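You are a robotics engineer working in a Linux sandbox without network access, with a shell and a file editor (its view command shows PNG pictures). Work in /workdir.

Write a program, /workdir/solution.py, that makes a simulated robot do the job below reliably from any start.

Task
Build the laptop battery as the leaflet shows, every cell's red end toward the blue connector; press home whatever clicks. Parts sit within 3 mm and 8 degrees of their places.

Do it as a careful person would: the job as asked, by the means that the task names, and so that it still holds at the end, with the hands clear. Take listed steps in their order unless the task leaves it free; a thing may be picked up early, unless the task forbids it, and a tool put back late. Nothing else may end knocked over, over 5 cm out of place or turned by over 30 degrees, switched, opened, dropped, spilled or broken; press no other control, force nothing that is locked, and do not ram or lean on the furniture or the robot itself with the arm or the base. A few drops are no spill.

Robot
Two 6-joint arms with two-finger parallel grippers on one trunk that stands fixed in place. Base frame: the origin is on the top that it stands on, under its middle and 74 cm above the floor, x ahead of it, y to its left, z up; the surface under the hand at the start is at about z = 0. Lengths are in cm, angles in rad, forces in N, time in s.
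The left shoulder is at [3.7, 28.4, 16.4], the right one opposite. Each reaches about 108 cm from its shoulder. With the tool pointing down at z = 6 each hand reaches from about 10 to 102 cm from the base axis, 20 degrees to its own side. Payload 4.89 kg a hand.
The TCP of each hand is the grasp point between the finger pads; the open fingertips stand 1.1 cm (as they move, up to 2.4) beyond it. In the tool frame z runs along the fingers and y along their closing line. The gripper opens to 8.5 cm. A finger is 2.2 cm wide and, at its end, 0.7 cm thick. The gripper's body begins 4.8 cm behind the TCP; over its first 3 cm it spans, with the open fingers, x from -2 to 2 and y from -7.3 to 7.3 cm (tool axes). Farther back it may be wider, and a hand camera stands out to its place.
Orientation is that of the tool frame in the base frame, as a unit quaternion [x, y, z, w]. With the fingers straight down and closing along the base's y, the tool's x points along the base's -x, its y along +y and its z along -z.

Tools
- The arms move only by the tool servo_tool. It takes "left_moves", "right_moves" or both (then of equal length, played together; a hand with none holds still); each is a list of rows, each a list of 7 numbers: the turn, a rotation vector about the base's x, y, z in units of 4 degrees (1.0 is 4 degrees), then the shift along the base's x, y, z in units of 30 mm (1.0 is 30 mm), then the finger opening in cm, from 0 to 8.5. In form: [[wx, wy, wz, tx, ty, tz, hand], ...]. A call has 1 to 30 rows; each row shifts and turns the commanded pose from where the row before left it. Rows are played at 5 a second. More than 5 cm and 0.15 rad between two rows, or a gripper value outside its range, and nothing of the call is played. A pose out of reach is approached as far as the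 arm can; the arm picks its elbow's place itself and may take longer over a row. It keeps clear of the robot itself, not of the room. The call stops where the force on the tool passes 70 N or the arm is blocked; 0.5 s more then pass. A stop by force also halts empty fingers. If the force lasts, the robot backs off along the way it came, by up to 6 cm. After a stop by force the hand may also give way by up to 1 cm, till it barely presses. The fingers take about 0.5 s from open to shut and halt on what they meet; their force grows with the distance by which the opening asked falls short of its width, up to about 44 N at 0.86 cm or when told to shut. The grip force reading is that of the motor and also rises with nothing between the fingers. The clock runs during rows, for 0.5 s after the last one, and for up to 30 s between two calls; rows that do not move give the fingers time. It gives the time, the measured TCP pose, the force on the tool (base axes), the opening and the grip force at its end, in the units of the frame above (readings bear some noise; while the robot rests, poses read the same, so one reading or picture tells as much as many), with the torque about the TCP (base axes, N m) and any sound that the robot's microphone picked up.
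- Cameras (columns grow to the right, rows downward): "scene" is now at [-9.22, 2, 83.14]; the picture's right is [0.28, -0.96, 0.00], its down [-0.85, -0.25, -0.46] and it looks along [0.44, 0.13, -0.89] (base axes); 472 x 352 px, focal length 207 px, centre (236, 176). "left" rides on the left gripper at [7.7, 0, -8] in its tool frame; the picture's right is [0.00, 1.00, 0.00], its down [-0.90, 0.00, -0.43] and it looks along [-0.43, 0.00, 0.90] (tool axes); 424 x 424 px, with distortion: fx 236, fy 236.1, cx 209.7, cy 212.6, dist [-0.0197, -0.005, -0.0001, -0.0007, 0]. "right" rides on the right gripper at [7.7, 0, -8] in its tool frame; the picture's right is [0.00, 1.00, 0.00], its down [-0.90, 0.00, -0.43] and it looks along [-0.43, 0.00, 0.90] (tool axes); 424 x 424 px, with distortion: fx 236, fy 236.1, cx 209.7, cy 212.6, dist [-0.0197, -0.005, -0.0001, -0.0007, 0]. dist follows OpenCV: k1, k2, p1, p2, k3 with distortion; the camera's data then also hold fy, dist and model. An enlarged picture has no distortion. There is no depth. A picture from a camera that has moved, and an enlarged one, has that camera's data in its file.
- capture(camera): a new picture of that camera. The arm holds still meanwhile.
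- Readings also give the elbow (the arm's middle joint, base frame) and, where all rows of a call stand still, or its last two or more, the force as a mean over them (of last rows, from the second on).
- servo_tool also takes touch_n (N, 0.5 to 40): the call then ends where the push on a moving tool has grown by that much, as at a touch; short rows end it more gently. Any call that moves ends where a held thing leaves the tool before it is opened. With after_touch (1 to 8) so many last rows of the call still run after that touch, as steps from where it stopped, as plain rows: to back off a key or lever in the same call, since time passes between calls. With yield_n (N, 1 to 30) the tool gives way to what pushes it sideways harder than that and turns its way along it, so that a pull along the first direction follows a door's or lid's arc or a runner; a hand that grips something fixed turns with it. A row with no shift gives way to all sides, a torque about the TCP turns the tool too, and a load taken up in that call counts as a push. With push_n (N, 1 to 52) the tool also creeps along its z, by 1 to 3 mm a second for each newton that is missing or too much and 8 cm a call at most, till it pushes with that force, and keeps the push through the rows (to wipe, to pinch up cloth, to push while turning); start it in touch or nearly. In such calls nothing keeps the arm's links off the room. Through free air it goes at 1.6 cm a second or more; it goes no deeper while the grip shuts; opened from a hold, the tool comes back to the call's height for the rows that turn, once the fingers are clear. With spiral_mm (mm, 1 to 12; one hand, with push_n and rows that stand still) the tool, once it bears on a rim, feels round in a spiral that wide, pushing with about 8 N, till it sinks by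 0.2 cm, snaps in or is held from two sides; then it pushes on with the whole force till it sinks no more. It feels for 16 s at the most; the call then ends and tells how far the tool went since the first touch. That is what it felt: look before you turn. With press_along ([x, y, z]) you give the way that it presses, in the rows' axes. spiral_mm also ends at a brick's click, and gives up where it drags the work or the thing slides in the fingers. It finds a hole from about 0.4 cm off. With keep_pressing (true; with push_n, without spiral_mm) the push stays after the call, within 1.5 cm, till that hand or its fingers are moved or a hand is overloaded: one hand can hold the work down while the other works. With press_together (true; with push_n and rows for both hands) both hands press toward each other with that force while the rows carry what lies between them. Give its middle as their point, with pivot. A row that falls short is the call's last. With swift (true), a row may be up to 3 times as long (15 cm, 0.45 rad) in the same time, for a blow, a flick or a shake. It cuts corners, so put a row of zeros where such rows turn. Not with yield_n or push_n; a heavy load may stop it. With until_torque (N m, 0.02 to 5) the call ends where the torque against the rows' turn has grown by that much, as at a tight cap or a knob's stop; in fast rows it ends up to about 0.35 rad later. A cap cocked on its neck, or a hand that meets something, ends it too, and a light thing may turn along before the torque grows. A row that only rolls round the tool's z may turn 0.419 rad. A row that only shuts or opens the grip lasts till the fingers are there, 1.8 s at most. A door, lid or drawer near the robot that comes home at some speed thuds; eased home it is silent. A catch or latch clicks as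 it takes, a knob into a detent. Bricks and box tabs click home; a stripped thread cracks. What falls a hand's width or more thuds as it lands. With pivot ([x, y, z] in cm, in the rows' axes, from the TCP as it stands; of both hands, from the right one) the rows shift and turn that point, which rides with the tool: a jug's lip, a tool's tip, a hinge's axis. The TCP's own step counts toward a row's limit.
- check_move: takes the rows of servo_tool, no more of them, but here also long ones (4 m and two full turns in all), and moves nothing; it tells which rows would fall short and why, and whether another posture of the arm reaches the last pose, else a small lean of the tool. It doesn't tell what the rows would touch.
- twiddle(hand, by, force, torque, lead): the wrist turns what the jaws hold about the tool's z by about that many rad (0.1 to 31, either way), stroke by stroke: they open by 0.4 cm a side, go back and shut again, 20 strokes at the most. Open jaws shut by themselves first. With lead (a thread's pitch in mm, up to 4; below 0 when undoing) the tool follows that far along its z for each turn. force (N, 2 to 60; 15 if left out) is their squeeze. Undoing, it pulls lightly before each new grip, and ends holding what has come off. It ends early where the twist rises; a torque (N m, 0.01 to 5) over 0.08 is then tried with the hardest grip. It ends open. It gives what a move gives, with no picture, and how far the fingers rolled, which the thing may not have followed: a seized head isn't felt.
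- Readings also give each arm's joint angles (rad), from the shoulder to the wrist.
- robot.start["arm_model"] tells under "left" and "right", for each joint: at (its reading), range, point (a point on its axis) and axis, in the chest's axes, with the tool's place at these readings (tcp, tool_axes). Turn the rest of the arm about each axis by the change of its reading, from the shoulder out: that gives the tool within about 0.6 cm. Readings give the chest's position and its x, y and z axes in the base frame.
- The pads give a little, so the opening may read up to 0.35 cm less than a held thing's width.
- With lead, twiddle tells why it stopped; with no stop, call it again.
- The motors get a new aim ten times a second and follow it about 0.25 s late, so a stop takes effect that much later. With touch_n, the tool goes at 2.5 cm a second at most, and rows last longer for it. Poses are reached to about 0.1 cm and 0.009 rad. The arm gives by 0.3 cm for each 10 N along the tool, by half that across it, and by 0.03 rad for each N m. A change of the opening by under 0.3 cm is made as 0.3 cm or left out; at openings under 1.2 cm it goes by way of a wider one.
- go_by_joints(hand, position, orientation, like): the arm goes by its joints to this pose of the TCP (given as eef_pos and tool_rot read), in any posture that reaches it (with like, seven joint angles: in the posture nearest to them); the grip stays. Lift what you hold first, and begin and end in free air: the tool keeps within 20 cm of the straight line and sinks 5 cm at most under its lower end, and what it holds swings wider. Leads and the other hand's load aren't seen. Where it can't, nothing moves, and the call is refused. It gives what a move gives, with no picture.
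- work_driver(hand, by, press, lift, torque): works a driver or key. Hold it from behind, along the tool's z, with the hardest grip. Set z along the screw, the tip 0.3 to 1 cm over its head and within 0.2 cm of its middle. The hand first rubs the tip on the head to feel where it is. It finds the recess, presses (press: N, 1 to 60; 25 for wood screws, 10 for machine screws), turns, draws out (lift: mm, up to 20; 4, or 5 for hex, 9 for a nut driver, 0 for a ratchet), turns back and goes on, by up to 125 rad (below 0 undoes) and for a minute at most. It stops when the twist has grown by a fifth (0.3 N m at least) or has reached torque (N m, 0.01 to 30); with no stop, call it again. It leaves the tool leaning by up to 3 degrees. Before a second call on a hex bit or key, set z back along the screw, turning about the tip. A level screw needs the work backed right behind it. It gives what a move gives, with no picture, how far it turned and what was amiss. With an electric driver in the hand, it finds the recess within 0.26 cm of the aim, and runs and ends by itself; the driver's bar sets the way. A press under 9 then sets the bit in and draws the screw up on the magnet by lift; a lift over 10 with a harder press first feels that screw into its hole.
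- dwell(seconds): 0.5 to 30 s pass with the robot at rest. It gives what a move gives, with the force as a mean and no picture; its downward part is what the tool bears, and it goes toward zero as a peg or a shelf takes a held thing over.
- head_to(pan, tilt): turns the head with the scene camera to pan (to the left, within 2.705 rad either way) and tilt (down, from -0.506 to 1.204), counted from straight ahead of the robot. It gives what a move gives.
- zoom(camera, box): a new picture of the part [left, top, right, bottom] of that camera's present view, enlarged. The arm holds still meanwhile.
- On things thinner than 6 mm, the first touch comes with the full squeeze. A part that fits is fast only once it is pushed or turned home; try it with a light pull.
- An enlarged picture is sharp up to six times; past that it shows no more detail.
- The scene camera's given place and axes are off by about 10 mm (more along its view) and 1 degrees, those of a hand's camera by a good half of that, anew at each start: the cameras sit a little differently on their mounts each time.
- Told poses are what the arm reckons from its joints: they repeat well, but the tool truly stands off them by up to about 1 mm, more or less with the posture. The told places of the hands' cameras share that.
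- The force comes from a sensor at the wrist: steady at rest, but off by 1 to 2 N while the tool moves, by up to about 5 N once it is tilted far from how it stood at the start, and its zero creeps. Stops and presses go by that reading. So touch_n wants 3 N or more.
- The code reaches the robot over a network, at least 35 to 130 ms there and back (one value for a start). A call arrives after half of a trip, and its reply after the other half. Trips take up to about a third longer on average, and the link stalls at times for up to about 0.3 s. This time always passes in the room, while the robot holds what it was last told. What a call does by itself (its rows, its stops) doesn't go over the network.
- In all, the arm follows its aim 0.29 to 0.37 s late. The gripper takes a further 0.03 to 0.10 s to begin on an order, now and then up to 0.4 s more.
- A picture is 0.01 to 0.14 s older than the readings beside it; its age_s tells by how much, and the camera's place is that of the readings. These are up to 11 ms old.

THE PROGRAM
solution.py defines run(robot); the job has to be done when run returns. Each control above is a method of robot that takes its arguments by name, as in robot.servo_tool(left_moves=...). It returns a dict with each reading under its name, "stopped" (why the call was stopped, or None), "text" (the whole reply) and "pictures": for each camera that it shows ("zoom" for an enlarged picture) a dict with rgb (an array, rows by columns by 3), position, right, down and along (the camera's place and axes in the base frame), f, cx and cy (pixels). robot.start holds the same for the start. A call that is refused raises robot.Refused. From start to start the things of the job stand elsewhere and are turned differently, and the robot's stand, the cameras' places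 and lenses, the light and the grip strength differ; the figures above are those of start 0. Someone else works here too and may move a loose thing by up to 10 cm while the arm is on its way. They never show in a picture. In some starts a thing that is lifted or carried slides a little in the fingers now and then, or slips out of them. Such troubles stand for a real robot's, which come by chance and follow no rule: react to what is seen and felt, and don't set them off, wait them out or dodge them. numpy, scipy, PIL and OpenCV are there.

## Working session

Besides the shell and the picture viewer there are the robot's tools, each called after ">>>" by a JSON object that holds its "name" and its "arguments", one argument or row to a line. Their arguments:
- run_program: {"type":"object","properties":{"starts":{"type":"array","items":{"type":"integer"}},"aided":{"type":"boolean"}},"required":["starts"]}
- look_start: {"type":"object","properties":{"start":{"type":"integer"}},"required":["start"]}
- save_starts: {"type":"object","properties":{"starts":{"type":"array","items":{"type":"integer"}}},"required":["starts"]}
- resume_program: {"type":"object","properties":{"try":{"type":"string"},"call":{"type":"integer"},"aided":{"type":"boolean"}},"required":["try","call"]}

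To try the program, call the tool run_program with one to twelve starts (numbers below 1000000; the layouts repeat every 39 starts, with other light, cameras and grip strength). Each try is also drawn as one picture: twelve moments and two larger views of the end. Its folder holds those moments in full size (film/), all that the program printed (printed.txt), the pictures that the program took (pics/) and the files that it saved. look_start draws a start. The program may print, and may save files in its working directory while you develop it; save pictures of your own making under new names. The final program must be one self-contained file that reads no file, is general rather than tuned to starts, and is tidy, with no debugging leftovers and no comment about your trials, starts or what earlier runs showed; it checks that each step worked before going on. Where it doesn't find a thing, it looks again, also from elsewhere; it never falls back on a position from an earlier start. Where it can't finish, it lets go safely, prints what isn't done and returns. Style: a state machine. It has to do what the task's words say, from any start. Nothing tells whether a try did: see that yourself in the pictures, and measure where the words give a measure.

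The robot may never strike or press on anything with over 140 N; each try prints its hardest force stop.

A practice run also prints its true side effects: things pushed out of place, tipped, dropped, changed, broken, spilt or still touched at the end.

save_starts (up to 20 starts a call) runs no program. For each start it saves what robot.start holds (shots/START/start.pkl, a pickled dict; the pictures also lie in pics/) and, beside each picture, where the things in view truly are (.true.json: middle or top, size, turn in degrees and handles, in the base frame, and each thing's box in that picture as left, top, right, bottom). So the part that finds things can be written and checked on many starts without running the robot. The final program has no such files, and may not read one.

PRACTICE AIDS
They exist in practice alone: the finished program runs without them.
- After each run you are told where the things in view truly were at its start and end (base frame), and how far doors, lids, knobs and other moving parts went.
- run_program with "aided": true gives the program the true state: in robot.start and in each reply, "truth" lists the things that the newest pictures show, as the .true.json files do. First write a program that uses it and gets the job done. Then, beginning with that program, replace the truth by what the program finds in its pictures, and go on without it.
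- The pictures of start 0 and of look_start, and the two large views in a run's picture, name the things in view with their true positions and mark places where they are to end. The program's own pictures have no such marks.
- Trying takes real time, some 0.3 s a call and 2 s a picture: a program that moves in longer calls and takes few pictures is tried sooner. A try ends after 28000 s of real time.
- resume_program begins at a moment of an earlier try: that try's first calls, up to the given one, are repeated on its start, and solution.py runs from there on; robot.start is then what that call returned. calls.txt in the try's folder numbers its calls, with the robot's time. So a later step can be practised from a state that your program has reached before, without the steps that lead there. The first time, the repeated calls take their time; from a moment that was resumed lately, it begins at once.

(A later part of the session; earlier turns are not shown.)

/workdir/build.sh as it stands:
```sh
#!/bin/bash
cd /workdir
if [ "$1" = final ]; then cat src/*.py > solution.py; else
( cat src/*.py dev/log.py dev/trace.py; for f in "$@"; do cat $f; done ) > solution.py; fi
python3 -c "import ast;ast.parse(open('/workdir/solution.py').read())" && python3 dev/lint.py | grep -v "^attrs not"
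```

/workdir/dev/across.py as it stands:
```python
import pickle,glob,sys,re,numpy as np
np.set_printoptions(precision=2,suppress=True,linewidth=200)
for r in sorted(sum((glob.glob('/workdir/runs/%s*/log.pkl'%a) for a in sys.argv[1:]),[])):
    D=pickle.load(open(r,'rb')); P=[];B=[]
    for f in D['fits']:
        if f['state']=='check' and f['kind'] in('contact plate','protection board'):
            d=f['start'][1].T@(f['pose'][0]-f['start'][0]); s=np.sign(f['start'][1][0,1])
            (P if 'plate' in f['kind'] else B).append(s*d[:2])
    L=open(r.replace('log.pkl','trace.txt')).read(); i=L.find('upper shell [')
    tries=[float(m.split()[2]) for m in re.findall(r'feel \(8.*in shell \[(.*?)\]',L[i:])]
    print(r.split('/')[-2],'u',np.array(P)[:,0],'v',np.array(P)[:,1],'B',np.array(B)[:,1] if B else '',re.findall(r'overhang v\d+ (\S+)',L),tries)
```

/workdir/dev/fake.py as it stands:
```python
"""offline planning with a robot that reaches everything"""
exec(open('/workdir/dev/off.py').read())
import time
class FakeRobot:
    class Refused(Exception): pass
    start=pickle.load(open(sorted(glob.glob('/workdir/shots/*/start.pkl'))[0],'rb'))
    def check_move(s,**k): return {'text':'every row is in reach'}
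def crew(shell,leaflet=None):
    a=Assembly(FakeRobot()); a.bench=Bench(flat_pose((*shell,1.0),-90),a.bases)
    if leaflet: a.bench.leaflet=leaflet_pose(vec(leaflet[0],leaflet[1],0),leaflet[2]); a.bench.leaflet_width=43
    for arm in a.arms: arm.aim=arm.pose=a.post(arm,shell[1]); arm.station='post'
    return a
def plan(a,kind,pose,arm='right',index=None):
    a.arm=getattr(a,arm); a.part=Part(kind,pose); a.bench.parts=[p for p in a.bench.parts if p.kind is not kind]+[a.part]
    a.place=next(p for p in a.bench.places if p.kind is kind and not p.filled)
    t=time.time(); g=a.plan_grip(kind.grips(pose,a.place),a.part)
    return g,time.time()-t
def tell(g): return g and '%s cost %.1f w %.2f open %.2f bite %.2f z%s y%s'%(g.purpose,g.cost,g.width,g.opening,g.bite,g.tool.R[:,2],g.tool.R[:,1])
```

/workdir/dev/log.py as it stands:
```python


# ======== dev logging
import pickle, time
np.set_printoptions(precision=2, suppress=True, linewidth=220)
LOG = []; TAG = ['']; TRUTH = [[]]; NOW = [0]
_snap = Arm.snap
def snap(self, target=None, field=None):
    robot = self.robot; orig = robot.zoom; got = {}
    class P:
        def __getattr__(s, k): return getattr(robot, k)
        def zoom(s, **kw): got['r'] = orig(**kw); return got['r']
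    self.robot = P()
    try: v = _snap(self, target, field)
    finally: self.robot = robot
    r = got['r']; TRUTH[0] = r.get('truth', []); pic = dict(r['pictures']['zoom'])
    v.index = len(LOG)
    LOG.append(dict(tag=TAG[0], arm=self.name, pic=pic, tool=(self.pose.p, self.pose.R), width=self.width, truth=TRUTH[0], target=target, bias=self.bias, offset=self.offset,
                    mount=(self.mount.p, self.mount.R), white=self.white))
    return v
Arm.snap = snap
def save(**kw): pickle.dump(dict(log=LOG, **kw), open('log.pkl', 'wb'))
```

>>> {"name": "run_program", "arguments": {
  "starts": [30],
  "aided": true
}}

```text
start 30: the program ran to its end; ended at 231 s after 184 calls; force stops 0; side effects: none; picture: runs/069_start30/film.png
truly, at the start (base frame, cm): green battery cell middle [22.8, 28.4, 1.9], turned 90.0 degrees; green battery cell middle [42.5, 37.8, 1.9], turned 109.0 degrees; green battery cell middle [28.2, 23.7, 1.9], turned -90.0 degrees; green battery cell middle [33.7, 30.6, 2.1], turned -28.0 degrees; green battery cell middle [33.6, 23.7, 1.9], turned -90.0 degrees; protection board middle [21.8, 5.5, 2.0], turned -90.0 degrees; cell clamp middle [31.5, -12.5, 2.0], turned -82.0 degrees; cell clamp middle [31.5, -17.7, 2.0], turned -100.0 degrees; cell clamp middle [31.5, -22.9, 2.0], turned -86.0 degrees; connector block middle [43.5, -10.2, 1.6], turned 9.0 degrees; thermal fuse middle [46.4, -24.0, 0.4], turned 38.0 degrees; upper battery shell middle [39.5, 5.5, 1.8], turned -90.0 degrees; battery leaflet middle [57.5, 4.0, 13.3], turned -89.0 degrees; lower battery shell middle [29.8, 5.5, 2.2], turned -90.0 degrees; grey job board middle [30.3, 5.5, 1.0], turned -90.0 degrees
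truly, at the end (base frame, cm): contact plate middle [23.3, -12.0, 1.9], turned -90.0 degrees; contact plate middle [23.3, -15.8, 1.9], turned -90.0 degrees; contact plate middle [23.3, -19.6, 1.9], turned -90.0 degrees; contact plate middle [23.3, -23.4, 1.9], turned -90.0 degrees; green battery cell middle [22.8, 28.4, 1.9], turned 90.0 degrees; green battery cell middle [30.6, 13.2, 2.1], turned -90.0 degrees; green battery cell middle [42.5, 37.8, 1.9], turned 109.0 degrees; green battery cell middle [28.2, 23.7, 1.9], turned -90.0 degrees; green battery cell middle [33.7, 30.6, 2.1], turned -28.0 degrees; green battery cell middle [33.6, 23.7, 1.9], turned -90.0 degrees; protection board middle [21.8, 5.5, 2.0], turned -90.0 degrees; cell clamp middle [31.5, -12.5, 2.0], turned -82.0 degrees; cell clamp middle [31.5, -17.7, 2.0], turned -100.0 degrees; cell clamp middle [31.5, -22.9, 2.0], turned -86.0 degrees; connector block middle [43.5, -10.2, 1.6], turned 9.0 degrees; thermal fuse middle [46.4, -24.0, 0.4], turned 38.0 degrees
real 215 s | 1 seen, off: [] | 2 notes: insert: the part slipped out of the fingers | Not done: cell at (-0.9, 0.8) cm from the shell's middle; cell at (6.0
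```

```bash
cd /workdir && awk '/\[sound/{f=1} f' runs/069_start30/trace.txt | cut -c1-330 | grep -v "take_in\|feel" | sed 's/row [0-9, ]*(/(/' | head -60
```

```text
[sound] t=62 call=72 
   trim left [0.   0.   0.02]
   trim right [0.   0.   0.03]
   right [-11.65 -27.25  66.37]
[examine] t=95 call=89 cell [-7.75  0.85]
   shell v29 [29.85  5.51  1.02] y-89.94 d[0.03 0.02] [29.8, 5.5, 2.2]
   recognise cell v[31, 32] #20 sup 0.78 [ 8.55 30.83  0.92] y-93.4 t0.0 R2[ 0. -0.  1.] T[8.6, 30.8, 0.9] y-94 t141
   plan right fit cost 2.5 open 2.90 roll 13 z[-0.24  0.19 -0.95] 3.3s
[pick] t=127 call=111 
   #22 cell v[33] sup 0.81 [ 8.54 30.91  0.92] y-93.1 t0.0 d[-0.    0.08 -0.  ] w[-0.   0.   0.3] T[8.6, 30.8, 0.9] y-94 t141
   take w 1.80 (1.80) F [0.4 0.5 0.6]
[insert] t=142 call=120 
   #30 cell v[34] sup 0.04 [30.64 13.26  5.52] y-90.0 t0.0 d[-0. -0. -0.] w[-0.  0.  0.] T[30.7, 12.7, 4.5] y-92 t130
   #31 cell v[34] sup 0.29 [30.63 12.99  7.27] y-90.0 t8.0 d[-0.04  0.01 -1.77] w[-0.  -7.9 -0. ] T[30.7, 12.7, 4.5] y-92 t130
   HOLD cell truth-expected (tool axes) [ 0.75 -0.06  0.92] tilt 130; taken [0.03 0.   0.02]
   shell v35 [29.84  5.52  1.02] y-90.07 d[-0.01 -0.01] [29.8, 5.5, 2.2]
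   !! stopped in (right hand): the held thing left the tool; the commanded pose is now the measured one t=160.9 [30.64 12.37  7.67]
insert: the part slipped out of the fingers
[recover] t=161 call=133 
[examine] t=165 call=136 cell [-7.75  0.85]
   shell v37 [29.75  5.49  1.02] y-89.94 d[ 0.03 -0.09] [29.7, 5.5, 2.2]
   recognise cell v[39, 40] #54 sup 0.74 [32.14 12.54  2.89] y-124.5 t1.0 R2[0.02 0.   1.  ] T[32.1, 12.5, 2.9] y-124 t157
   plan left fit cost 0.0 open 2.90 roll -96 z[-0.01 -0.01 -1.  ] 0.9s
[pick] t=183 call=153 
   #56 cell v[41] sup 0.67 [32.15 12.49  2.89] y-123.2 t1.0 d[ 0.01 -0.05 -0.  ] w[ 0.  -0.   1.3] T[32.1, 12.5, 2.9] y-124 t157
   take w 1.80 (1.80) F [0.  0.4 0.9]
[insert] t=197 call=160 
   shell v42 [29.77  5.51  1.02] y-89.94 d[-0.02  0.02] [29.7, 5.5, 2.2]
   #65 cell v[44] sup 0.68 [30.6  13.2   5.44] y-89.8 t1.3 d[-0.01  0.03  0.  ] w[-0.   1.1 -0.1] T[30.6, 13.2, 5.4] y-90 t158
   #66 cell v[44] sup 0.68 [30.6  13.21  5.47] y-89.8 t1.8 d[ 0.    0.03 -0.03] w[-0.   1.5 -0. ] T[30.6, 13.2, 5.4] y-90 t158
   HOLD cell truth-expected (tool axes) [-0.05 -0.01 -0.03] tilt 158; taken [-0.04 -0.03 -0.07]
[press] t=221 call=176 
   heights [-0.] snapped False
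[check] t=227 call=180 
[leave] t=227 call=180 
Not done: cell at (-0.9, 0.8) cm from the shell's middle; cell at (6.0, 0.8) cm from the shell's middle; cell at (-7.7, -1.4) cm from the shell's middle; cell at (-0.9, -1.4) cm from the shell's middle; cell at (6.0, -1.4) cm from the shell's middle; thermal fuse at (10.9, -1.6) cm from the shell's middle; connector at (10.9, 0.
   under the cover: [4] before None after None
   FINAL 4 cell [ 0.05 -0.02  0.  ] 0.0 157
```

View /workdir/runs/069_start30/film.png

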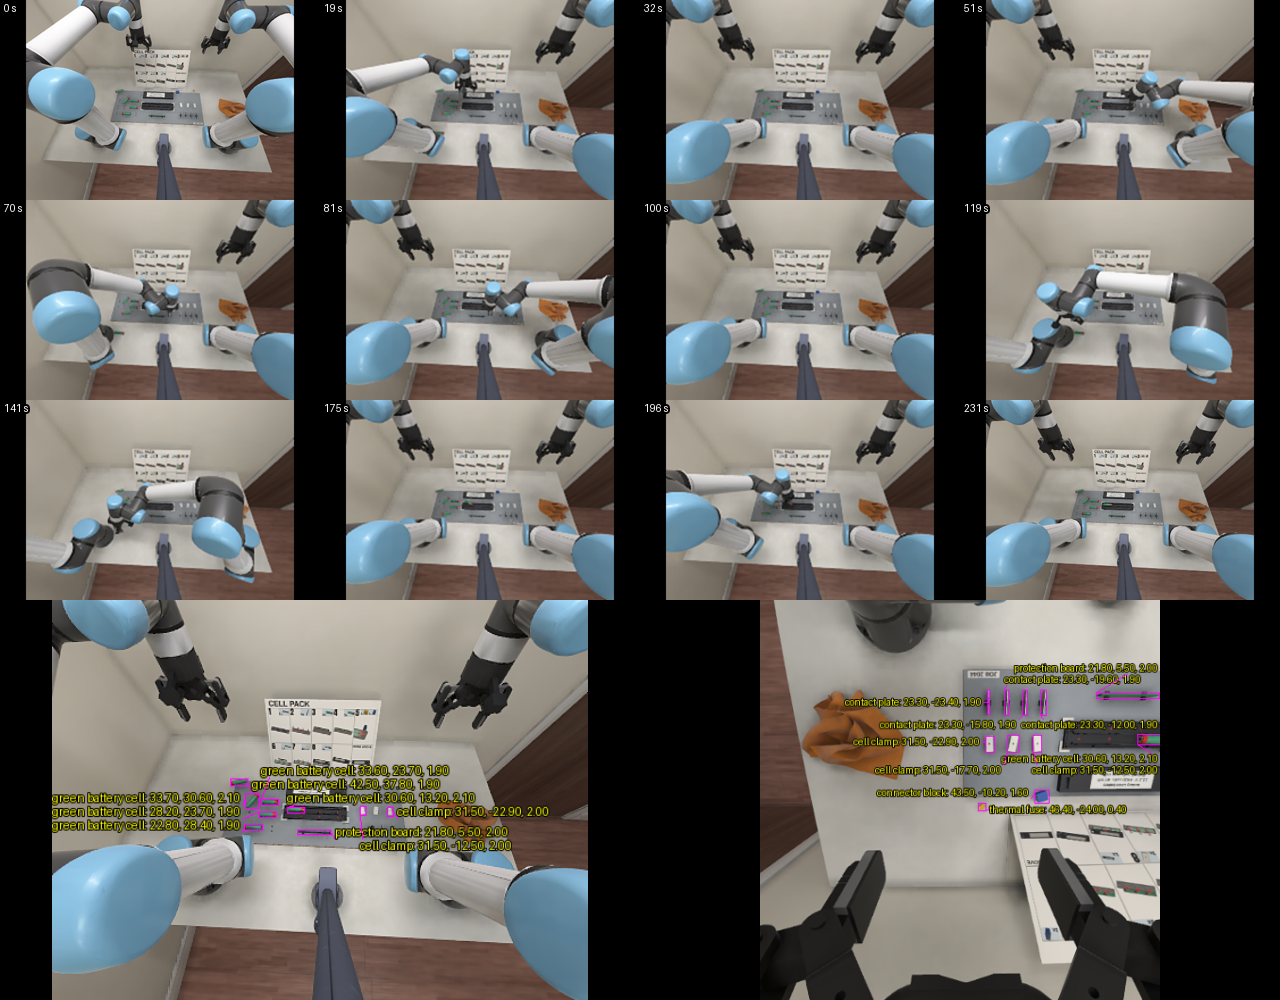

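```bash
cd /workdir && cat dev/sweep.py
```

```text
exec(open('/workdir/dev/fake.py').read())
import sys
kind={'cell':CELL,'fuse':FUSE,'conn':CONNECTOR}[sys.argv[1]]; shell=(float(sys.argv[2]),5.5)
rng=np.random.default_rng(int(sys.argv[3]))
a=crew(shell,(shell[0]+16.5,5.5,-90))
a.bench.parts=[Part(COVER,flat_pose((shell[0]+9.7,5.5,1.85),-90)),Part(CIRCUIT,flat_pose((shell[0]-8,5.5,1.95),-90))]
a.bench.sighted=True
XR,YR=eval(sys.argv[5]) if len(sys.argv)>5 else ((5,60),(-35,50))
def fake_moves(arm):
    def play(poses,**k): arm.aim=arm.pose=poses[-1]; arm.station=None; return False
    arm.play=play
for arm in a.arms: fake_moves(arm)
def attempt(pose):
    res=[]
    on_left = pose.p[1] - a.bench.board.p[1] > (-14 if kind is CELL else 14)
    for arm in a.arms if on_left else a.arms[::-1]:
        for x in a.arms: x.aim=x.pose=a.post(x,shell[1]); x.station='post'; x.grip=None
        a.arm=arm; a.part=Part(kind,pose); a.bench.parts=a.bench.parts[:2]+[a.part]; a.place=next(p for p in a.bench.places if p.kind is kind)
        try: a.make_way(arm,pose.p)
        except Trouble as t: res.append('noway'); continue
        arm.snap=lambda *k,arm=arm: type('V',(),dict(camera=arm.pose@CAMERA))
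        if not a.look_closely(): res.append('nolook'); continue
        g=a.plan_grip(kind.grips(pose,a.place),a.part)
        if not g: res.append('nogrip'); continue
        arm.aim=arm.pose=g.tool.raised(3); arm.grip=g; arm.width=g.width
        if g.purpose=='fit':
            seat=a.seat_for(g)[0]; ok=a.low_route(arm,g.tool_at(seat).raised(kind.entry+1.2),True)
        else: ok=any(a.low_route(arm,t.raised(3),then=[t]) for t in a.clear_spots(g)[:30])
        arm.grip=None; arm.width=8.5
        return res+[g.purpose+('' if ok else ' NOROUTE')]
    a.arm=a.left if pose.p[1]-shell[1]>14 else a.right
    return res+['push' if next(a.pushes(),None) else 'NOPUSH']
for n in range(int(sys.argv[4]) if __name__=='__main__' and sys.argv[4]!='0' else 0):
    while True:
        p=vec(rng.uniform(*XR),rng.uniform(*YR),0)
        rot=turn(UP,rng.uniform(0,360))@(np.eye(3) if kind is CELL else Box.FACES[rng.integers(3)])
        pose=Pose(p+UP*(a.bench.ground(p)+kind.extent(rot[2])),rot); a.bench.parts=a.bench.parts[:2]; body=pose(kind.points)
        if min(s.distance(body).min() for s in a.bench.things()+a.bases)>0.3 and len({a.bench.ground(b) for b in body})==1 and (len(sys.argv)>5 or not a.bench.over_board(p) or n%4==0): break
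    t=time.time(); r=attempt(pose)
    print(p[:2].round(1),round(bearing(rot[:,0])),r,'%.0fs'%(time.time()-t),'BAD' if r[-1] not in('fit','move','roll') else '',flush=True)
```

```bash
cd /workdir && sed -i "s/^a.bench.sighted=True/a.bench.sighted=True; a.bench.walls=[wall_at(a.bench.board,Y,39),wall_at(a.bench.board,-X,70)]/" dev/sweep.py && (timeout 500 python3 dev/sweep.py fuse 29.8 1 36 "((44,63),(-40,-17))" > /tmp/s1.txt 2>&1 & timeout 500 python3 dev/sweep.py cell 29.8 2 36 "((20,62),(38,72))" > /tmp/s2.txt 2>&1; wait); sort /tmp/s1.txt; echo; sort /tmp/s2.txt
```

```text
[ 45.2 -25.2] -53 ['move'] 1s 
[ 46.9 -28.9] -38 ['roll'] 1s 
[ 47.1 -17.7] -174 ['move'] 2s 
[ 47.4 -30.9] 2 ['roll'] 1s 
[ 47.9 -34. ] -90 ['roll'] 1s 
[ 48.6 -34.1] 26 ['roll'] 1s 
[ 48.7 -22.3] 76 ['roll'] 1s 
[ 48.9 -22.4] -109 ['roll'] 1s 
[ 49.2 -39.8] -128 ['roll'] 1s 
[ 49.3 -28.8] -7 ['move'] 1s 
[ 49.8 -29.6] 48 ['roll'] 1s 
[ 49.9 -30.3] -62 ['roll'] 1s 
[ 50.5 -27.5] 71 ['move'] 1s 
[ 50.9 -29.7] 132 ['roll'] 1s 
[ 51.1 -30.3] -121 ['fit'] 1s 
[ 51.1 -32.7] -111 ['fit'] 1s 
[ 51.2 -23.3] -125 ['fit'] 1s 
[ 51.8 -27.4] 10 ['move'] 1s 
[ 52.  -37.6] -132 ['fit'] 1s 
[ 52.7 -26.5] -58 ['roll'] 1s 
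[ 53.7 -18.1] 52 ['move'] 6s 
[ 53.7 -22.7] 53 ['move'] 1s 
[ 54.2 -32.4] -76 ['roll'] 1s 
[ 55.2 -39.4] -118 ['roll'] 1s 
[ 55.3 -34. ] -58 ['roll'] 1s 
[ 55.8 -22.1] -139 ['fit'] 1s 
[ 56.1 -21.5] -13 ['move'] 2s 
[ 57.7 -20.8] 101 ['move'] 3s 
[ 57.8 -27.6] 100 ['move'] 1s 
[ 59.2 -35.6] 29 ['fit'] 1s 
[ 59.6 -24.3] -77 ['move'] 1s 
[ 59.8 -38.6] -63 ['roll'] 1s 
[ 60.2 -20.2] -44 ['move'] 5s 
[ 60.5 -25.5] -68 ['roll'] 1s 
[ 61.4 -39.1] -170 ['roll'] 1s 
[ 61.5 -21. ] -41 ['move'] 4s 

[20.5 48.1] 4 ['move'] 1s 
[22.1 51.2] 132 ['fit'] 1s 
[22.2 71.2] -139 ['move'] 2s 
[23.9 58.4] -98 ['fit'] 1s 
[24.2 53.3] 176 ['fit'] 1s 
[27.2 44.2] -143 ['fit'] 1s 
[27.8 53.5] -119 ['fit'] 1s 
[28.5 68.1] -115 ['fit'] 1s 
[28.8 53. ] 109 ['fit'] 1s 
[31.  48.1] -67 ['fit'] 1s 
[32.4 69.5] -78 ['fit'] 1s 
[33.4 69.4] 170 ['fit'] 1s 
[34.2 55.8] 78 ['fit'] 0s 
[36.2 71.1] -147 ['fit'] 2s 
[36.4 44.4] 125 ['fit'] 0s 
[38.2 60.8] 152 ['fit'] 0s 
[38.4 68.3] -139 ['fit'] 1s 
[39.2 68.5] -59 ['fit'] 1s 
[41.3 70.8] 82 ['fit'] 2s 
[41.5 68.3] -81 ['fit'] 1s 
[41.7 58.2] -50 ['fit'] 0s 
[43.6 64.2] 23 ['fit'] 0s 
[45.8 47.7] -33 ['fit'] 0s 
[46.1 55.1] -23 ['fit'] 0s 
[46.6 70.9] -114 ['fit'] 1s 
[47.6 57.1] 54 ['fit'] 0s 
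[48.9 56.9] 15 ['fit'] 0s 
[49.1 41.6] 38 ['fit'] 0s 
[51.5 57.5] -138 ['fit'] 0s 
[52.2 51.8] 71 ['fit'] 0s 
[54.8 41.8] 21 ['fit'] 0s 
[54.8 54.9] -111 ['fit'] 0s 
[55.7 59.9] 146 ['fit'] 0s 
[57.9 67.5] -74 ['fit'] 1s 
[60.4 40. ] 75 ['fit'] 1s 
[61.2 53.2] 115 ['fit'] 1s 
```

```bash
cd /workdir && ./build.sh && rm -rf /tmp/src_v14 && cp -r src /tmp/src_v14
```

```text
unused globals []
attrs never used []
lines 2655 longest 145
```

>>> {"name": "run_program", "arguments": {
  "starts": [67,68,69,70,71,72,73,74,75,76,77,108],
  "aided": true
}}

```text
start 67: the program ran to its end; ended at 1347 s after 1100 calls; force stops 0; side effects: none; picture: runs/070_start67/film.png
truly, at the start (base frame, cm): green battery cell middle [32.1, 37.7, 1.9], turned -124.0 degrees; green battery cell middle [39.0, 38.1, 1.9], turned -54.0 degrees; green battery cell middle [42.2, 22.8, 1.9], turned 105.0 degrees; cell clamp middle [31.5, -12.5, 2.0], turned -82.0 degrees; cell clamp middle [31.5, -17.7, 2.0], turned -100.0 degrees; cell clamp middle [31.5, -22.9, 2.0], turned -86.0 degrees; connector block middle [45.2, -10.6, 1.1], turned -19.0 degrees; thermal fuse middle [40.4, -25.1, 1.4], turned -171.0 degrees; upper battery shell middle [39.5, 5.5, 1.8], turned -90.0 degrees; battery leaflet middle [57.4, 5.3, 13.3], turned -89.0 degrees; lower battery shell middle [29.8, 5.5, 2.2], turned -90.0 degrees; grey job board middle [30.3, 5.5, 1.0], turned -90.0 degrees
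truly, at the end (base frame, cm): contact plate middle [29.6, -3.8, 2.1], turned -91.0 degrees; green battery cell middle [28.4, 13.3, 2.1], turned -90.0 degrees; green battery cell middle [28.4, 6.5, 2.1], turned -90.0 degrees; green battery cell middle [30.7, 6.5, 2.1], turned -90.0 degrees; connector block middle [30.5, -5.3, 2.5], turned -90.0 degrees; upper battery shell middle [29.8, 5.6, 2.8], turned -90.0 degrees
real 1717 s | 15 seen, off: [] | 3 notes: The thermal fuse is not where it was expected. | The cell clamp is not where it was expected. | The battery is built.

start 68: the program ran to its end; ended at 1219 s after 929 calls; force stops 0; side effects: none; picture: runs/070_start68/film.png
truly, at the start (base frame, cm): green battery cell middle [47.8, 41.2, 1.9], turned -78.0 degrees; green battery cell middle [43.7, 25.6, 1.9], turned -179.0 degrees; connector block middle [44.3, -9.5, 2.1], turned -78.0 degrees; thermal fuse middle [55.8, -15.5, 0.4], turned 37.0 degrees; upper battery shell middle [45.8, 6.0, 1.8], turned 96.0 degrees; battery leaflet middle [61.3, 10.5, 13.3], turned -90.0 degrees
truly, at the end (base frame, cm): contact plate middle [34.7, 21.7, 2.1], turned -90.0 degrees; contact plate middle [34.7, 8.0, 2.1], turned -91.0 degrees; contact plate middle [34.7, 1.2, 2.1], turned -91.0 degrees; green battery cell middle [35.8, 4.6, 2.1], turned -90.0 degrees; green battery cell middle [35.7, 11.4, 2.1], turned -90.0 degrees; green battery cell middle [33.6, 18.3, 2.1], turned -90.0 degrees; green battery cell middle [35.7, 18.3, 2.1], turned -90.0 degrees; protection board middle [37.3, 11.4, 2.1], turned -90.0 degrees; cell clamp middle [34.6, 16.3, 3.2], turned -90.0 degrees; connector block middle [35.5, -0.3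, 2.5], turned -90.0 degrees; upper battery shell middle [34.9, 10.6, 2.8], turned -90.0 degrees
real 1548 s | 17 seen, off: [] | 2 notes: insert: the part slipped out of the fingers | The battery is built.

start 69: the program ran to its end; ended at 1582 s after 1263 calls; force stops 0; side effects: none; picture: runs/070_start69/film.png
truly, at the start (base frame, cm): green battery cell middle [42.5, 37.8, 1.9], turned 109.0 degrees; cell clamp middle [31.5, -12.5, 2.0], turned -82.0 degrees; cell clamp middle [31.5, -17.7, 2.0], turned -100.0 degrees; cell clamp middle [31.5, -22.9, 2.0], turned -86.0 degrees; connector block middle [43.5, -10.2, 1.6], turned 9.0 degrees; thermal fuse middle [46.4, -24.0, 0.4], turned 38.0 degrees; upper battery shell middle [39.5, 5.5, 1.8], turned -90.0 degrees; battery leaflet middle [57.5, 4.0, 13.3], turned -89.0 degrees; orange cloth middle [28.8, -53.1, 1.7], its own corners [[26.4, -49.2, 0.1], [21.1, -56.9, 0.3], [31.8, -61.6, 0.1], [39.6, -44.0, 0.1]], 29% lying open; lower battery shell middle [29.8, 5.5, 2.2], turned -90.0 degrees; grey job board middle [30.3, 5.5, 1.0], turned -90.0 degrees
truly, at the end (base frame, cm): contact plate middle [29.5, -3.8, 2.1], turned -90.0 degrees; green battery cell middle [28.5, 6.6, 2.1], turned -90.0 degrees; connector block middle [30.4, -5.3, 2.5], turned -90.0 degrees; upper battery shell middle [29.8, 5.6, 2.8], turned -90.0 degrees
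real 2160 s | 17 seen, off: [] | 7 notes: The thermal fuse is not where it was expected. | The cell clamp is not where it was expected. | The cell clamp is not where it was expected. | The battery is built.

start 70: the program ran to its end; ended at 1294 s after 1049 calls; force stops 0; side effects: none; picture: runs/070_start70/film.png
truly, at the start (base frame, cm): green battery cell middle [42.2, 34.9, 1.9], turned -102.0 degrees; connector block middle [41.3, -10.3, 1.6], turned 24.0 degrees; upper battery shell middle [39.5, 5.5, 1.8], turned -90.0 degrees; battery leaflet middle [57.9, -2.6, 13.3], turned -89.0 degrees; orange cloth middle [28.8, -53.1, 1.7], its own corners [[26.4, -49.2, 0.1], [21.1, -56.9, 0.3], [31.8, -61.6, 0.1], [39.6, -44.0, 0.1]], 29% lying open; lower battery shell middle [29.8, 5.5, 2.2], turned -90.0 degrees; grey job board middle [30.3, 5.5, 1.0], turned -90.0 degrees
truly, at the end (base frame, cm): contact plate middle [29.6, -3.8, 2.1], turned -91.0 degrees; green battery cell middle [28.5, 6.4, 2.1], turned -90.0 degrees; connector block middle [30.4, -5.3, 2.5], turned -90.0 degrees; upper battery shell middle [29.8, 5.6, 2.8], turned -90.0 degrees
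real 1653 s | 16 seen, off: [] | 5 notes: The cell is not where it was expected. | The cell clamp is not where it was expected. | The cell clamp is not where it was expected. | The battery is built.

start 71: the program ran to its end; ended at 1363 s after 1090 calls; force stops 0; side effects: none; picture: runs/070_start71/film.png
truly, at the start (base frame, cm): green battery cell middle [43.5, 36.9, 1.9], turned 107.0 degrees; green battery cell middle [23.0, -6.5, 1.9], turned 47.0 degrees; green battery cell middle [26.7, 32.4, 1.9], turned 17.0 degrees; green battery cell middle [33.2, 23.7, 1.9], turned -90.0 degrees; green battery cell middle [16.8, 23.5, 0.9], turned -44.0 degrees; green battery cell middle [41.1, 25.3, 1.9], turned 44.0 degrees; protection board middle [26.8, 5.5, 2.0], turned -90.0 degrees; cell clamp middle [36.5, -12.5, 2.0], turned -82.0 degrees; connector block middle [32.8, -9.5, 1.6], turned 128.0 degrees; thermal fuse middle [55.7, -27.2, 0.4], turned 94.0 degrees; upper battery shell middle [43.6, 8.4, 1.8], turned 83.0 degrees; battery leaflet middle [60.8, 3.5, 13.3], turned -92.0 degrees; lower battery shell middle [34.8, 5.5, 2.2], turned -90.0 degrees; grey job board middle [35.3, 5.5, 1.0], turned -90.0 degrees
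truly, at the end (base frame, cm): contact plate middle [34.7, -3.8, 2.1], turned -91.0 degrees; green battery cell middle [33.6, -0.3, 2.1], turned -90.0 degrees; green battery cell middle [35.7, 6.5, 2.1], turned -90.0 degrees; green battery cell middle [35.8, -0.4, 2.1], turned -90.0 degrees; cell clamp middle [34.6, 11.4, 3.2], turned -90.0 degrees; connector block middle [35.5, -5.3, 2.5], turned 90.0 degrees; upper battery shell middle [34.9, 5.6, 2.8], turned -90.0 degrees
real 1778 s | 16 seen, off: [] | 6 notes: The cell clamp is not where it was expected. | The cell clamp is not where it was expected. | The cell clamp is not where it was expected. | The battery is built.

start 72: the program ran to its end; ended at 1298 s after 1024 calls; force stops 0; side effects: none; picture: runs/070_start72/film.png
truly, at the start (base frame, cm): green battery cell middle [21.3, 37.8, 1.9], turned -141.0 degrees; green battery cell middle [17.7, 24.7, 1.9], turned -118.0 degrees; green battery cell middle [33.8, 38.9, 1.9], turned 146.0 degrees; green battery cell middle [28.2, 23.7, 1.9], turned -90.0 degrees; green battery cell middle [39.7, 30.1, 1.9], turned -164.0 degrees; green battery cell middle [33.6, 23.7, 1.9], turned -90.0 degrees; protection board middle [21.8, 5.5, 2.0], turned -90.0 degrees; cell clamp middle [31.5, -12.5, 2.0], turned -82.0 degrees; cell clamp middle [31.5, -17.7, 2.0], turned -100.0 degrees; cell clamp middle [31.5, -22.9, 2.0], turned -86.0 degrees; connector block middle [42.1, -9.8, 1.6], turned 99.0 degrees; thermal fuse middle [39.3, -18.4, 1.4], turned -37.0 degrees; upper battery shell middle [39.3, 10.6, 1.8], turned 89.0 degrees; battery leaflet middle [55.9, 7.0, 13.3], turned -91.0 degrees; lower battery shell middle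 [29.8, 5.5, 2.2], turned -90.0 degrees; grey job board middle [30.3, 5.5, 1.0], turned -90.0 degrees
truly, at the end (base frame, cm): contact plate middle [29.6, -3.8, 2.1], turned -89.0 degrees; green battery cell middle [28.5, -0.5, 2.1], turned -90.0 degrees; green battery cell middle [28.5, 13.3, 2.1], turned -90.0 degrees; green battery cell middle [30.7, 6.4, 2.1], turned -90.0 degrees; cell clamp middle [29.6, 11.4, 3.2], turned -90.0 degrees; connector block middle [30.5, -5.3, 2.5], turned -90.0 degrees; upper battery shell middle [29.9, 5.6, 2.8], turned -90.0 degrees
real 1681 s | 16 seen, off: [] | 3 notes: The thermal fuse is not where it was expected. | The cell clamp is not where it was expected. | The battery is built.

start 73: the program ran to its end; ended at 1384 s after 1094 calls; force stops 0; side effects: none; picture: runs/070_start73/film.png
truly, at the start (base frame, cm): green battery cell middle [42.2, 23.2, 1.9], turned 65.0 degrees; green battery cell middle [38.7, 31.6, 1.9], turned 75.0 degrees; cell clamp middle [31.5, -12.5, 2.0], turned -82.0 degrees; cell clamp middle [31.5, -17.7, 2.0], turned -100.0 degrees; cell clamp middle [31.5, -22.9, 2.0], turned -86.0 degrees; connector block middle [39.4, -9.8, 1.6], turned 92.0 degrees; thermal fuse middle [45.8, -26.5, 0.4], turned -3.0 degrees; upper battery shell middle [39.5, 5.5, 1.8], turned -90.0 degrees; battery leaflet middle [57.4, 2.5, 13.3], turned -91.0 degrees
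truly, at the end (base frame, cm): contact plate middle [29.6, -3.8, 2.1], turned -90.0 degrees; green battery cell middle [28.5, -0.4, 2.1], turned -90.0 degrees; green battery cell middle [30.7, -0.5, 2.1], turned -90.0 degrees; connector block middle [30.5, -5.3, 2.5], turned 90.0 degrees; upper battery shell middle [29.8, 5.6, 2.8], turned -90.0 degrees
real 1757 s | 15 seen, off: [] | 8 notes: The cell is not where it was expected. | The cell clamp is not where it was expected. | The cell clamp is not where it was expected. | The battery is built.

start 74: the program ran to its end; ended at 1377 s after 1075 calls; force stops 0; side effects: none; picture: runs/070_start74/film.png
truly, at the start (base frame, cm): green battery cell middle [33.7, 32.9, 2.0], turned 85.0 degrees; green battery cell middle [39.8, 26.4, 1.9], turned 26.0 degrees; green battery cell middle [41.1, 33.7, 1.9], turned 117.0 degrees; green battery cell middle [33.6, 23.7, 1.9], turned -90.0 degrees; cell clamp middle [31.5, -12.5, 2.0], turned -82.0 degrees; cell clamp middle [31.5, -17.7, 2.0], turned -100.0 degrees; connector block middle [40.3, -9.8, 1.6], turned 57.0 degrees; upper battery shell middle [39.5, 5.5, 1.8], turned -90.0 degrees; battery leaflet middle [56.4, -0.6, 13.3], turned -88.0 degrees; lower battery shell middle [29.8, 5.5, 2.2], turned -90.0 degrees; grey job board middle [30.3, 5.5, 1.0], turned -90.0 degrees
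truly, at the end (base frame, cm): contact plate middle [29.6, -3.8, 2.1], turned -91.0 degrees; green battery cell middle [28.6, 13.3, 2.1], turned -90.0 degrees; green battery cell middle [30.7, -0.4, 2.1], turned -90.0 degrees; green battery cell middle [28.6, 6.5, 2.1], turned -90.0 degrees; green battery cell middle [30.7, 13.4, 2.1], turned -90.0 degrees; cell clamp middle [29.6, 11.4, 3.2], turned -90.0 degrees; cell clamp middle [29.6, 4.5, 3.2], turned -90.0 degrees; connector block middle [30.4, -5.3, 2.5], turned -90.0 degrees; upper battery shell middle [29.9, 5.6, 2.8], turned -90.0 degrees
real 1809 s | 16 seen, off: [] | 4 notes: insert: the part slipped out of the fingers | insert: the part slipped out of the fingers | The cell is not where it was expected. | The battery is built.

start 75: the program ran to its end; ended at 1457 s after 1087 calls; force stops 0; side effects: none; picture: runs/070_start75/film.png
truly, at the start (base frame, cm): green battery cell middle [38.0, 46.3, 0.9], turned 1.0 degrees; green battery cell middle [43.8, 37.5, 1.9], turned -14.0 degrees; green battery cell middle [39.7, 30.3, 2.1], turned 120.0 degrees; connector block middle [47.5, -11.4, 1.6], turned 82.0 degrees; thermal fuse middle [49.8, -28.8, 0.4], turned 19.0 degrees; upper battery shell middle [44.5, 10.5, 1.8], turned -90.0 degrees; battery leaflet middle [61.4, 11.4, 13.3], turned -88.0 degrees; lower battery shell middle [34.8, 10.5, 2.2], turned -90.0 degrees; grey job board middle [35.3, 10.5, 1.0], turned -90.0 degrees
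truly, at the end (base frame, cm): contact plate middle [34.6, 1.2, 2.1], turned -90.0 degrees; green battery cell middle [33.5, 4.6, 2.1], turned -90.0 degrees; green battery cell middle [35.8, 4.6, 2.1], turned -90.0 degrees; green battery cell middle [35.7, 11.5, 2.1], turned -90.0 degrees; connector block middle [35.5, -0.3, 2.5], turned 90.0 degrees; upper battery shell middle [34.9, 10.6, 2.8], turned -90.0 degrees
real 1844 s | 15 seen, off: [] | 6 notes: insert: the part slipped out of the fingers | pick: the cell clamp seems to have moved | The cell clamp is not where it was expected. | The battery is built.

start 76: the program ran to its end; ended at 1212 s after 932 calls; force stops 0; side effects: none; picture: runs/070_start76/film.png
truly, at the start (base frame, cm): green battery cell middle [33.2, 28.3, 1.9], turned -148.0 degrees; green battery cell middle [45.3, 24.1, 1.9], turned -1.0 degrees; green battery cell middle [38.6, 23.7, 1.9], turned -90.0 degrees; cell clamp middle [36.5, -12.5, 2.0], turned -82.0 degrees; cell clamp middle [36.5, -17.7, 2.0], turned -100.0 degrees; cell clamp middle [36.5, -22.9, 2.0], turned -86.0 degrees; connector block middle [48.2, -12.0, 1.6], turned -8.0 degrees; thermal fuse middle [46.7, -26.7, 1.4], turned 28.0 degrees; upper battery shell middle [44.5, 5.5, 1.8], turned -90.0 degrees; battery leaflet middle [62.5, 4.5, 13.3], turned -93.0 degrees; lower battery shell middle [34.8, 5.5, 2.2], turned -90.0 degrees; grey job board middle [35.3, 5.5, 1.0], turned -90.0 degrees; orange cloth middle [33.8, -53.1, 1.7], its own corners [[31.4, -49.2, 0.1], [26.1, -56.9, 0.3], [36.8, -61.6, 0.1], [44.6, -44.0, 0.1]], 29% lying open
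truly, at the end (base frame, cm): contact plate middle [34.6, -3.8, 2.1], turned -90.0 degrees; green battery cell middle [33.5, 13.3, 2.1], turned -90.0 degrees; green battery cell middle [35.7, 6.5, 2.1], turned -90.0 degrees; green battery cell middle [35.8, 13.3, 2.1], turned -90.0 degrees; cell clamp middle [34.6, 11.4, 3.2], turned -90.0 degrees; connector block middle [35.5, -5.3, 2.5], turned 90.0 degrees; upper battery shell middle [34.9, 5.6, 2.8], turned -90.0 degrees
real 1537 s | 16 seen, off: [] | 1 notes: The battery is built.

start 77: the program ran to its end; ended at 1304 s after 1052 calls; force stops 0; side effects: none; picture: runs/070_start77/film.png
truly, at the start (base frame, cm): green battery cell middle [25.3, 39.2, 1.9], turned -1.0 degrees; green battery cell middle [20.0, 24.3, 1.9], turned 103.0 degrees; green battery cell middle [37.3, 34.5, 1.9], turned 77.0 degrees; green battery cell middle [28.2, 23.7, 1.9], turned -90.0 degrees; green battery cell middle [19.9, 32.4, 1.9], turned 53.0 degrees; green battery cell middle [33.6, 23.7, 1.9], turned -90.0 degrees; protection board middle [21.8, 5.5, 2.0], turned -90.0 degrees; upper battery shell middle [39.5, 5.5, 1.8], turned -90.0 degrees; battery leaflet middle [56.4, 7.0, 13.3], turned -90.0 degrees; lower battery shell middle [29.8, 5.5, 2.2], turned -90.0 degrees; grey job board middle [30.3, 5.5, 1.0], turned -90.0 degrees
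truly, at the end (base frame, cm): contact plate middle [29.6, -3.8, 2.1], turned -90.0 degrees; green battery cell middle [28.5, 6.4, 2.1], turned -90.0 degrees; connector block middle [30.5, -5.3, 2.5], turned -90.0 degrees; upper battery shell middle [29.8, 5.5, 2.8], turned -90.0 degrees
real 1704 s | 15 seen, off: ['0:plate[-0.1 -0.   0. ] y0 t9'] | 1 notes: The battery is built.

start 108: the program ran to its end; ended at 1520 s after 1202 calls; force stops 0; side effects: none; picture: runs/070_start108/film.png
truly, at the start (base frame, cm): green battery cell middle [22.8, 28.4, 1.9], turned 90.0 degrees; green battery cell middle [42.5, 37.8, 1.9], turned 109.0 degrees; green battery cell middle [28.2, 23.7, 1.9], turned -90.0 degrees; green battery cell middle [33.7, 30.6, 2.1], turned -28.0 degrees; green battery cell middle [33.6, 23.7, 1.9], turned -90.0 degrees; protection board middle [21.8, 5.5, 2.0], turned -90.0 degrees; cell clamp middle [31.5, -12.5, 2.0], turned -82.0 degrees; cell clamp middle [31.5, -17.7, 2.0], turned -100.0 degrees; cell clamp middle [31.5, -22.9, 2.0], turned -86.0 degrees; connector block middle [43.5, -10.2, 1.6], turned 9.0 degrees; thermal fuse middle [46.4, -24.0, 0.4], turned 38.0 degrees; upper battery shell middle [39.5, 5.5, 1.8], turned -90.0 degrees; battery leaflet middle [57.5, 4.0, 13.3], turned -89.0 degrees; lower battery shell middle [29.8, 5.5, 2.2], turned -90.0 degrees; grey job board middle [30.3, 5.5, 1.0], turned -90.0 degrees
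truly, at the end (base frame, cm): contact plate middle [29.6, -3.9, 2.1], turned -90.0 degrees; green battery cell middle [28.6, -0.4, 2.1], turned -90.0 degrees; green battery cell middle [28.6, 13.3, 2.1], turned -90.0 degrees; green battery cell middle [30.7, 6.5, 2.1], turned -90.0 degrees; connector block middle [30.5, -5.3, 2.5], turned -90.0 degrees; upper battery shell middle [29.9, 5.6, 2.8], turned -90.0 degrees
real 1964 s | 17 seen, off: [] | 8 notes: The cell clamp is not where it was expected. | insert: the part slipped out of the fingers | The cell clamp is not where it was expected. | The battery is built.
```

```bash
cd /workdir; grep -c "leant" runs/070*/trace.txt | grep -v ":0"; grep -n "TILT 0\|standing.*\|^\[insert\] t=1[12]\|^\[press\] t=1[23]\|push snaps" runs/070_start77/trace.txt | tail -32 | cut -c1-200; python3 dev/across.py 070; for s in 69 73 108; do echo $s; grep -v "^\[\|^   " runs/070_start$s/trace.txt | uniq -c | cut -c1-150; done
```

```text
27:[insert] t=121 call=107 
97:   standing act plate v[62] #122 sup 0.78 [29.61 16.75  2.15] y-90.5 t1.1 R2[ 0.02 -0.    1.  ] T[29.7, 16.7, 2.1] y-90 t0
99:   standing act plate v[63] #131 sup 0.81 [29.61  9.84  2.16] y-90.0 t0.4 R2[-0.01 -0.    1.  ] T[29.7, 9.8, 2.1] y-90 t0
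101:   standing act plate v[64] #140 sup 0.81 [29.59  2.96  2.16] y-90.1 t0.6 R2[ 0.01 -0.    1.  ] T[29.7, 3.0, 2.1] y-90 t0
103:   standing act plate v[65] #149 sup 0.74 [29.59 -3.88  2.18] y-90.6 t0.3 R2[ 0. -0.  1.] T[29.7, -3.9, 2.1] y-91 t0
245:   standing act plate v[110] #373 sup 0.84 [29.59 -4.01  2.19] y-90.8 t6.0 R2[-0.1  -0.    0.99] T[29.7, -4.0, 2.1] y-91 t7
253:   standing act plate v[113] #383 sup 0.81 [29.59 -3.97  2.18] y-91.0 t2.2 R2[ 0.04 -0.    1.  ] T[29.7, -3.9, 2.1] y-91 t0
281:   push snaps 1 F [ 0.6 -0.1 -0.2] dz -0.03
313:   push snaps 1 F [0.3 0.4 0.2] dz -0.02
319:   standing act plate v[138] #456 sup 0.85 [29.58  9.75  2.15] y-89.6 t6.3 R2[-0.11 -0.    0.99] T[29.7, 9.8, 2.1] y-90 t8
327:   standing act plate v[141] #466 sup 0.74 [29.61  9.86  2.18] y-90.6 t2.3 R2[-0.04 -0.    1.  ] T[29.7, 9.8, 2.1] y-91 t0
329:   standing act plate v[142] #475 sup 0.75 [29.58  2.9   2.17] y-90.2 t2.2 R2[ 0.04 -0.    1.  ] T[29.7, 2.9, 2.1] y-90 t0
378:   push snaps 1 F [-0.6  0.2  0.6] dz -0.03
400:   push snaps 1 F [-0.3 -0.3 -0.3] dz -0.05
412:[insert] t=1141 call=923 
423:   push snaps 1 F [ 0.8  0.1 -0.1] dz -0.07
429:   standing act plate v[172] #588 sup 0.75 [29.48 16.78  2.13] y-90.2 t3.2 R2[0.06 0.   1.  ] T[29.5, 16.8, 2.1] y-90 t0
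431:   standing act plate v[173] #597 sup 0.81 [29.5   9.88  2.12] y-90.5 t0.1 R2[0. 0. 1.] T[29.5, 9.9, 2.1] y-90 t0
433:   standing act plate v[174] #606 sup 0.83 [29.5   2.93  2.11] y-90.1 t1.9 R2[0.03 0.   1.  ] T[29.5, 3.0, 2.1] y-90 t0
435:   standing act plate v[175] #615 sup 0.84 [29.54 -3.84  2.14] y-90.7 t0.4 R2[-0.01 -0.    1.  ] T[29.5, -3.9, 2.1] y-91 t0
445:[insert] t=1203 call=981 
451:   TILT 0 0 -> 2 off -0.08 y -90.0 insert upper shell call 990 tool [0.03 0.03 4.1 ] F [-0.3 -0.5  1.5] 
452:   TILT 0 2 -> 0 off -0.08 y -90.0 insert upper shell call 991 tool [ 0.   -0.11  5.51] F [ 0.2  0.1 -0.5] 
465:   TILT 0 0 -> 8 off -0.08 y -90.0 insert upper shell call 1024 tool [ 0.08 -0.03  3.7 ] F [0.2 0.7 1.2] 
467:[press] t=1271 call=1028 
471:   push snaps 1 F [ 0.3 -0.2  0. ] dz -0.01
070_start108 u [-0.01 -0.02 -0.02 -0.04] v [0.04 0.05 0.05 0.06] B [-0.1] ['-0.16', '0.02', '0.04'] [1.0, 1.09, 1.0, 0.97, 0.55, 1.12, 0.69, 0.17]
070_start67 u [-0.04 -0.1  -0.05 -0.04] v [0.07 0.04 0.04 0.05] B [0.] ['-0.02', '-0.03'] [0.13]
070_start68 u [ 0.04 -0.02 -0.02 -0.06] v [0.   0.04 0.05 0.05] B [0.09] ['0.06', '0.03'] [0.13]
070_start69 u [-0.04 -0.08 -0.04  0.05] v [0.06 0.05 0.04 0.05] B [0.06] ['0.05', '0.00'] [0.15]
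070_start70 u [-0.01 -0.11 -0.04 -0.03] v [0.05 0.06 0.04 0.07] B [0.25] ['0.23', '-0.03', '-0.05'] [0.17]
070_start71 u [-0.11 -0.01 -0.1  -0.11] v [0.06 0.07 0.03 0.06] B [0.07] ['0.02', '0.02'] [0.1]
070_start72 u [-0.05 -0.08 -0.04  0.01] v [0.08 0.08 0.04 0.05] B [0.03] ['0.01', '-0.01'] [0.56, 1.11, 0.55, 0.27, 0.18, 0.19]
070_start73 u [-0.12 -0.06 -0.07  0.03] v [0.01 0.03 0.06 0.06] B [0.22] ['0.19', '-0.02', '-0.02'] [0.12]
070_start74 u [-0.02  0.01 -0.04 -0.03] v [0.07 0.01 0.06 0.04] B [-0.01] ['-0.04', '-0.04'] [1.02, 0.15]
070_start75 u [ 0.02 -0.09  0.01 -0.04] v [0.03 0.02 0.08 0.03] B [0.07] ['0.05', '0.03'] [0.17]
070_start76 u [-0.   -0.05  0.06  0.02] v [0.07 0.04 0.05 0.02] B [0.] ['-0.02', '-0.03'] [0.94, 0.15]
070_start77 u [-0.08  0.01 -0.04 -0.04] v [0.04 0.04 0.06 0.05] B [0.26] ['0.24', '-0.03', '-0.06'] [0.54, 1.14, 0.99, 1.03, 1.03, 1.13, 0.86, 0.14]
69
      1 insert: the part slipped out of the fingers
      1 insert: no way to the place of the cell
      1 set_aside: no room to put the cell aside
      1 The thermal fuse is not where it was expected.
      2 The cell clamp is not where it was expected.
      1 The battery is built.
73
      1 pick: the part slipped out of the fingers
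      1 insert: the part slipped out of the fingers
      1 pick: the cell seems to have moved
      1 examine: the left arm fell short
      1 The cell is not where it was expected.
      2 The cell clamp is not where it was expected.
      1 The battery is built.
108
      1 insert: the part slipped out of the fingers
      1 The cell is not where it was expected.
      1 pick: the part slipped out of the fingers
      2 The cell clamp is not where it was expected.
      1 insert: the part slipped out of the fingers
      1 The cell clamp is not where it was expected.
      1 The battery is built.
```

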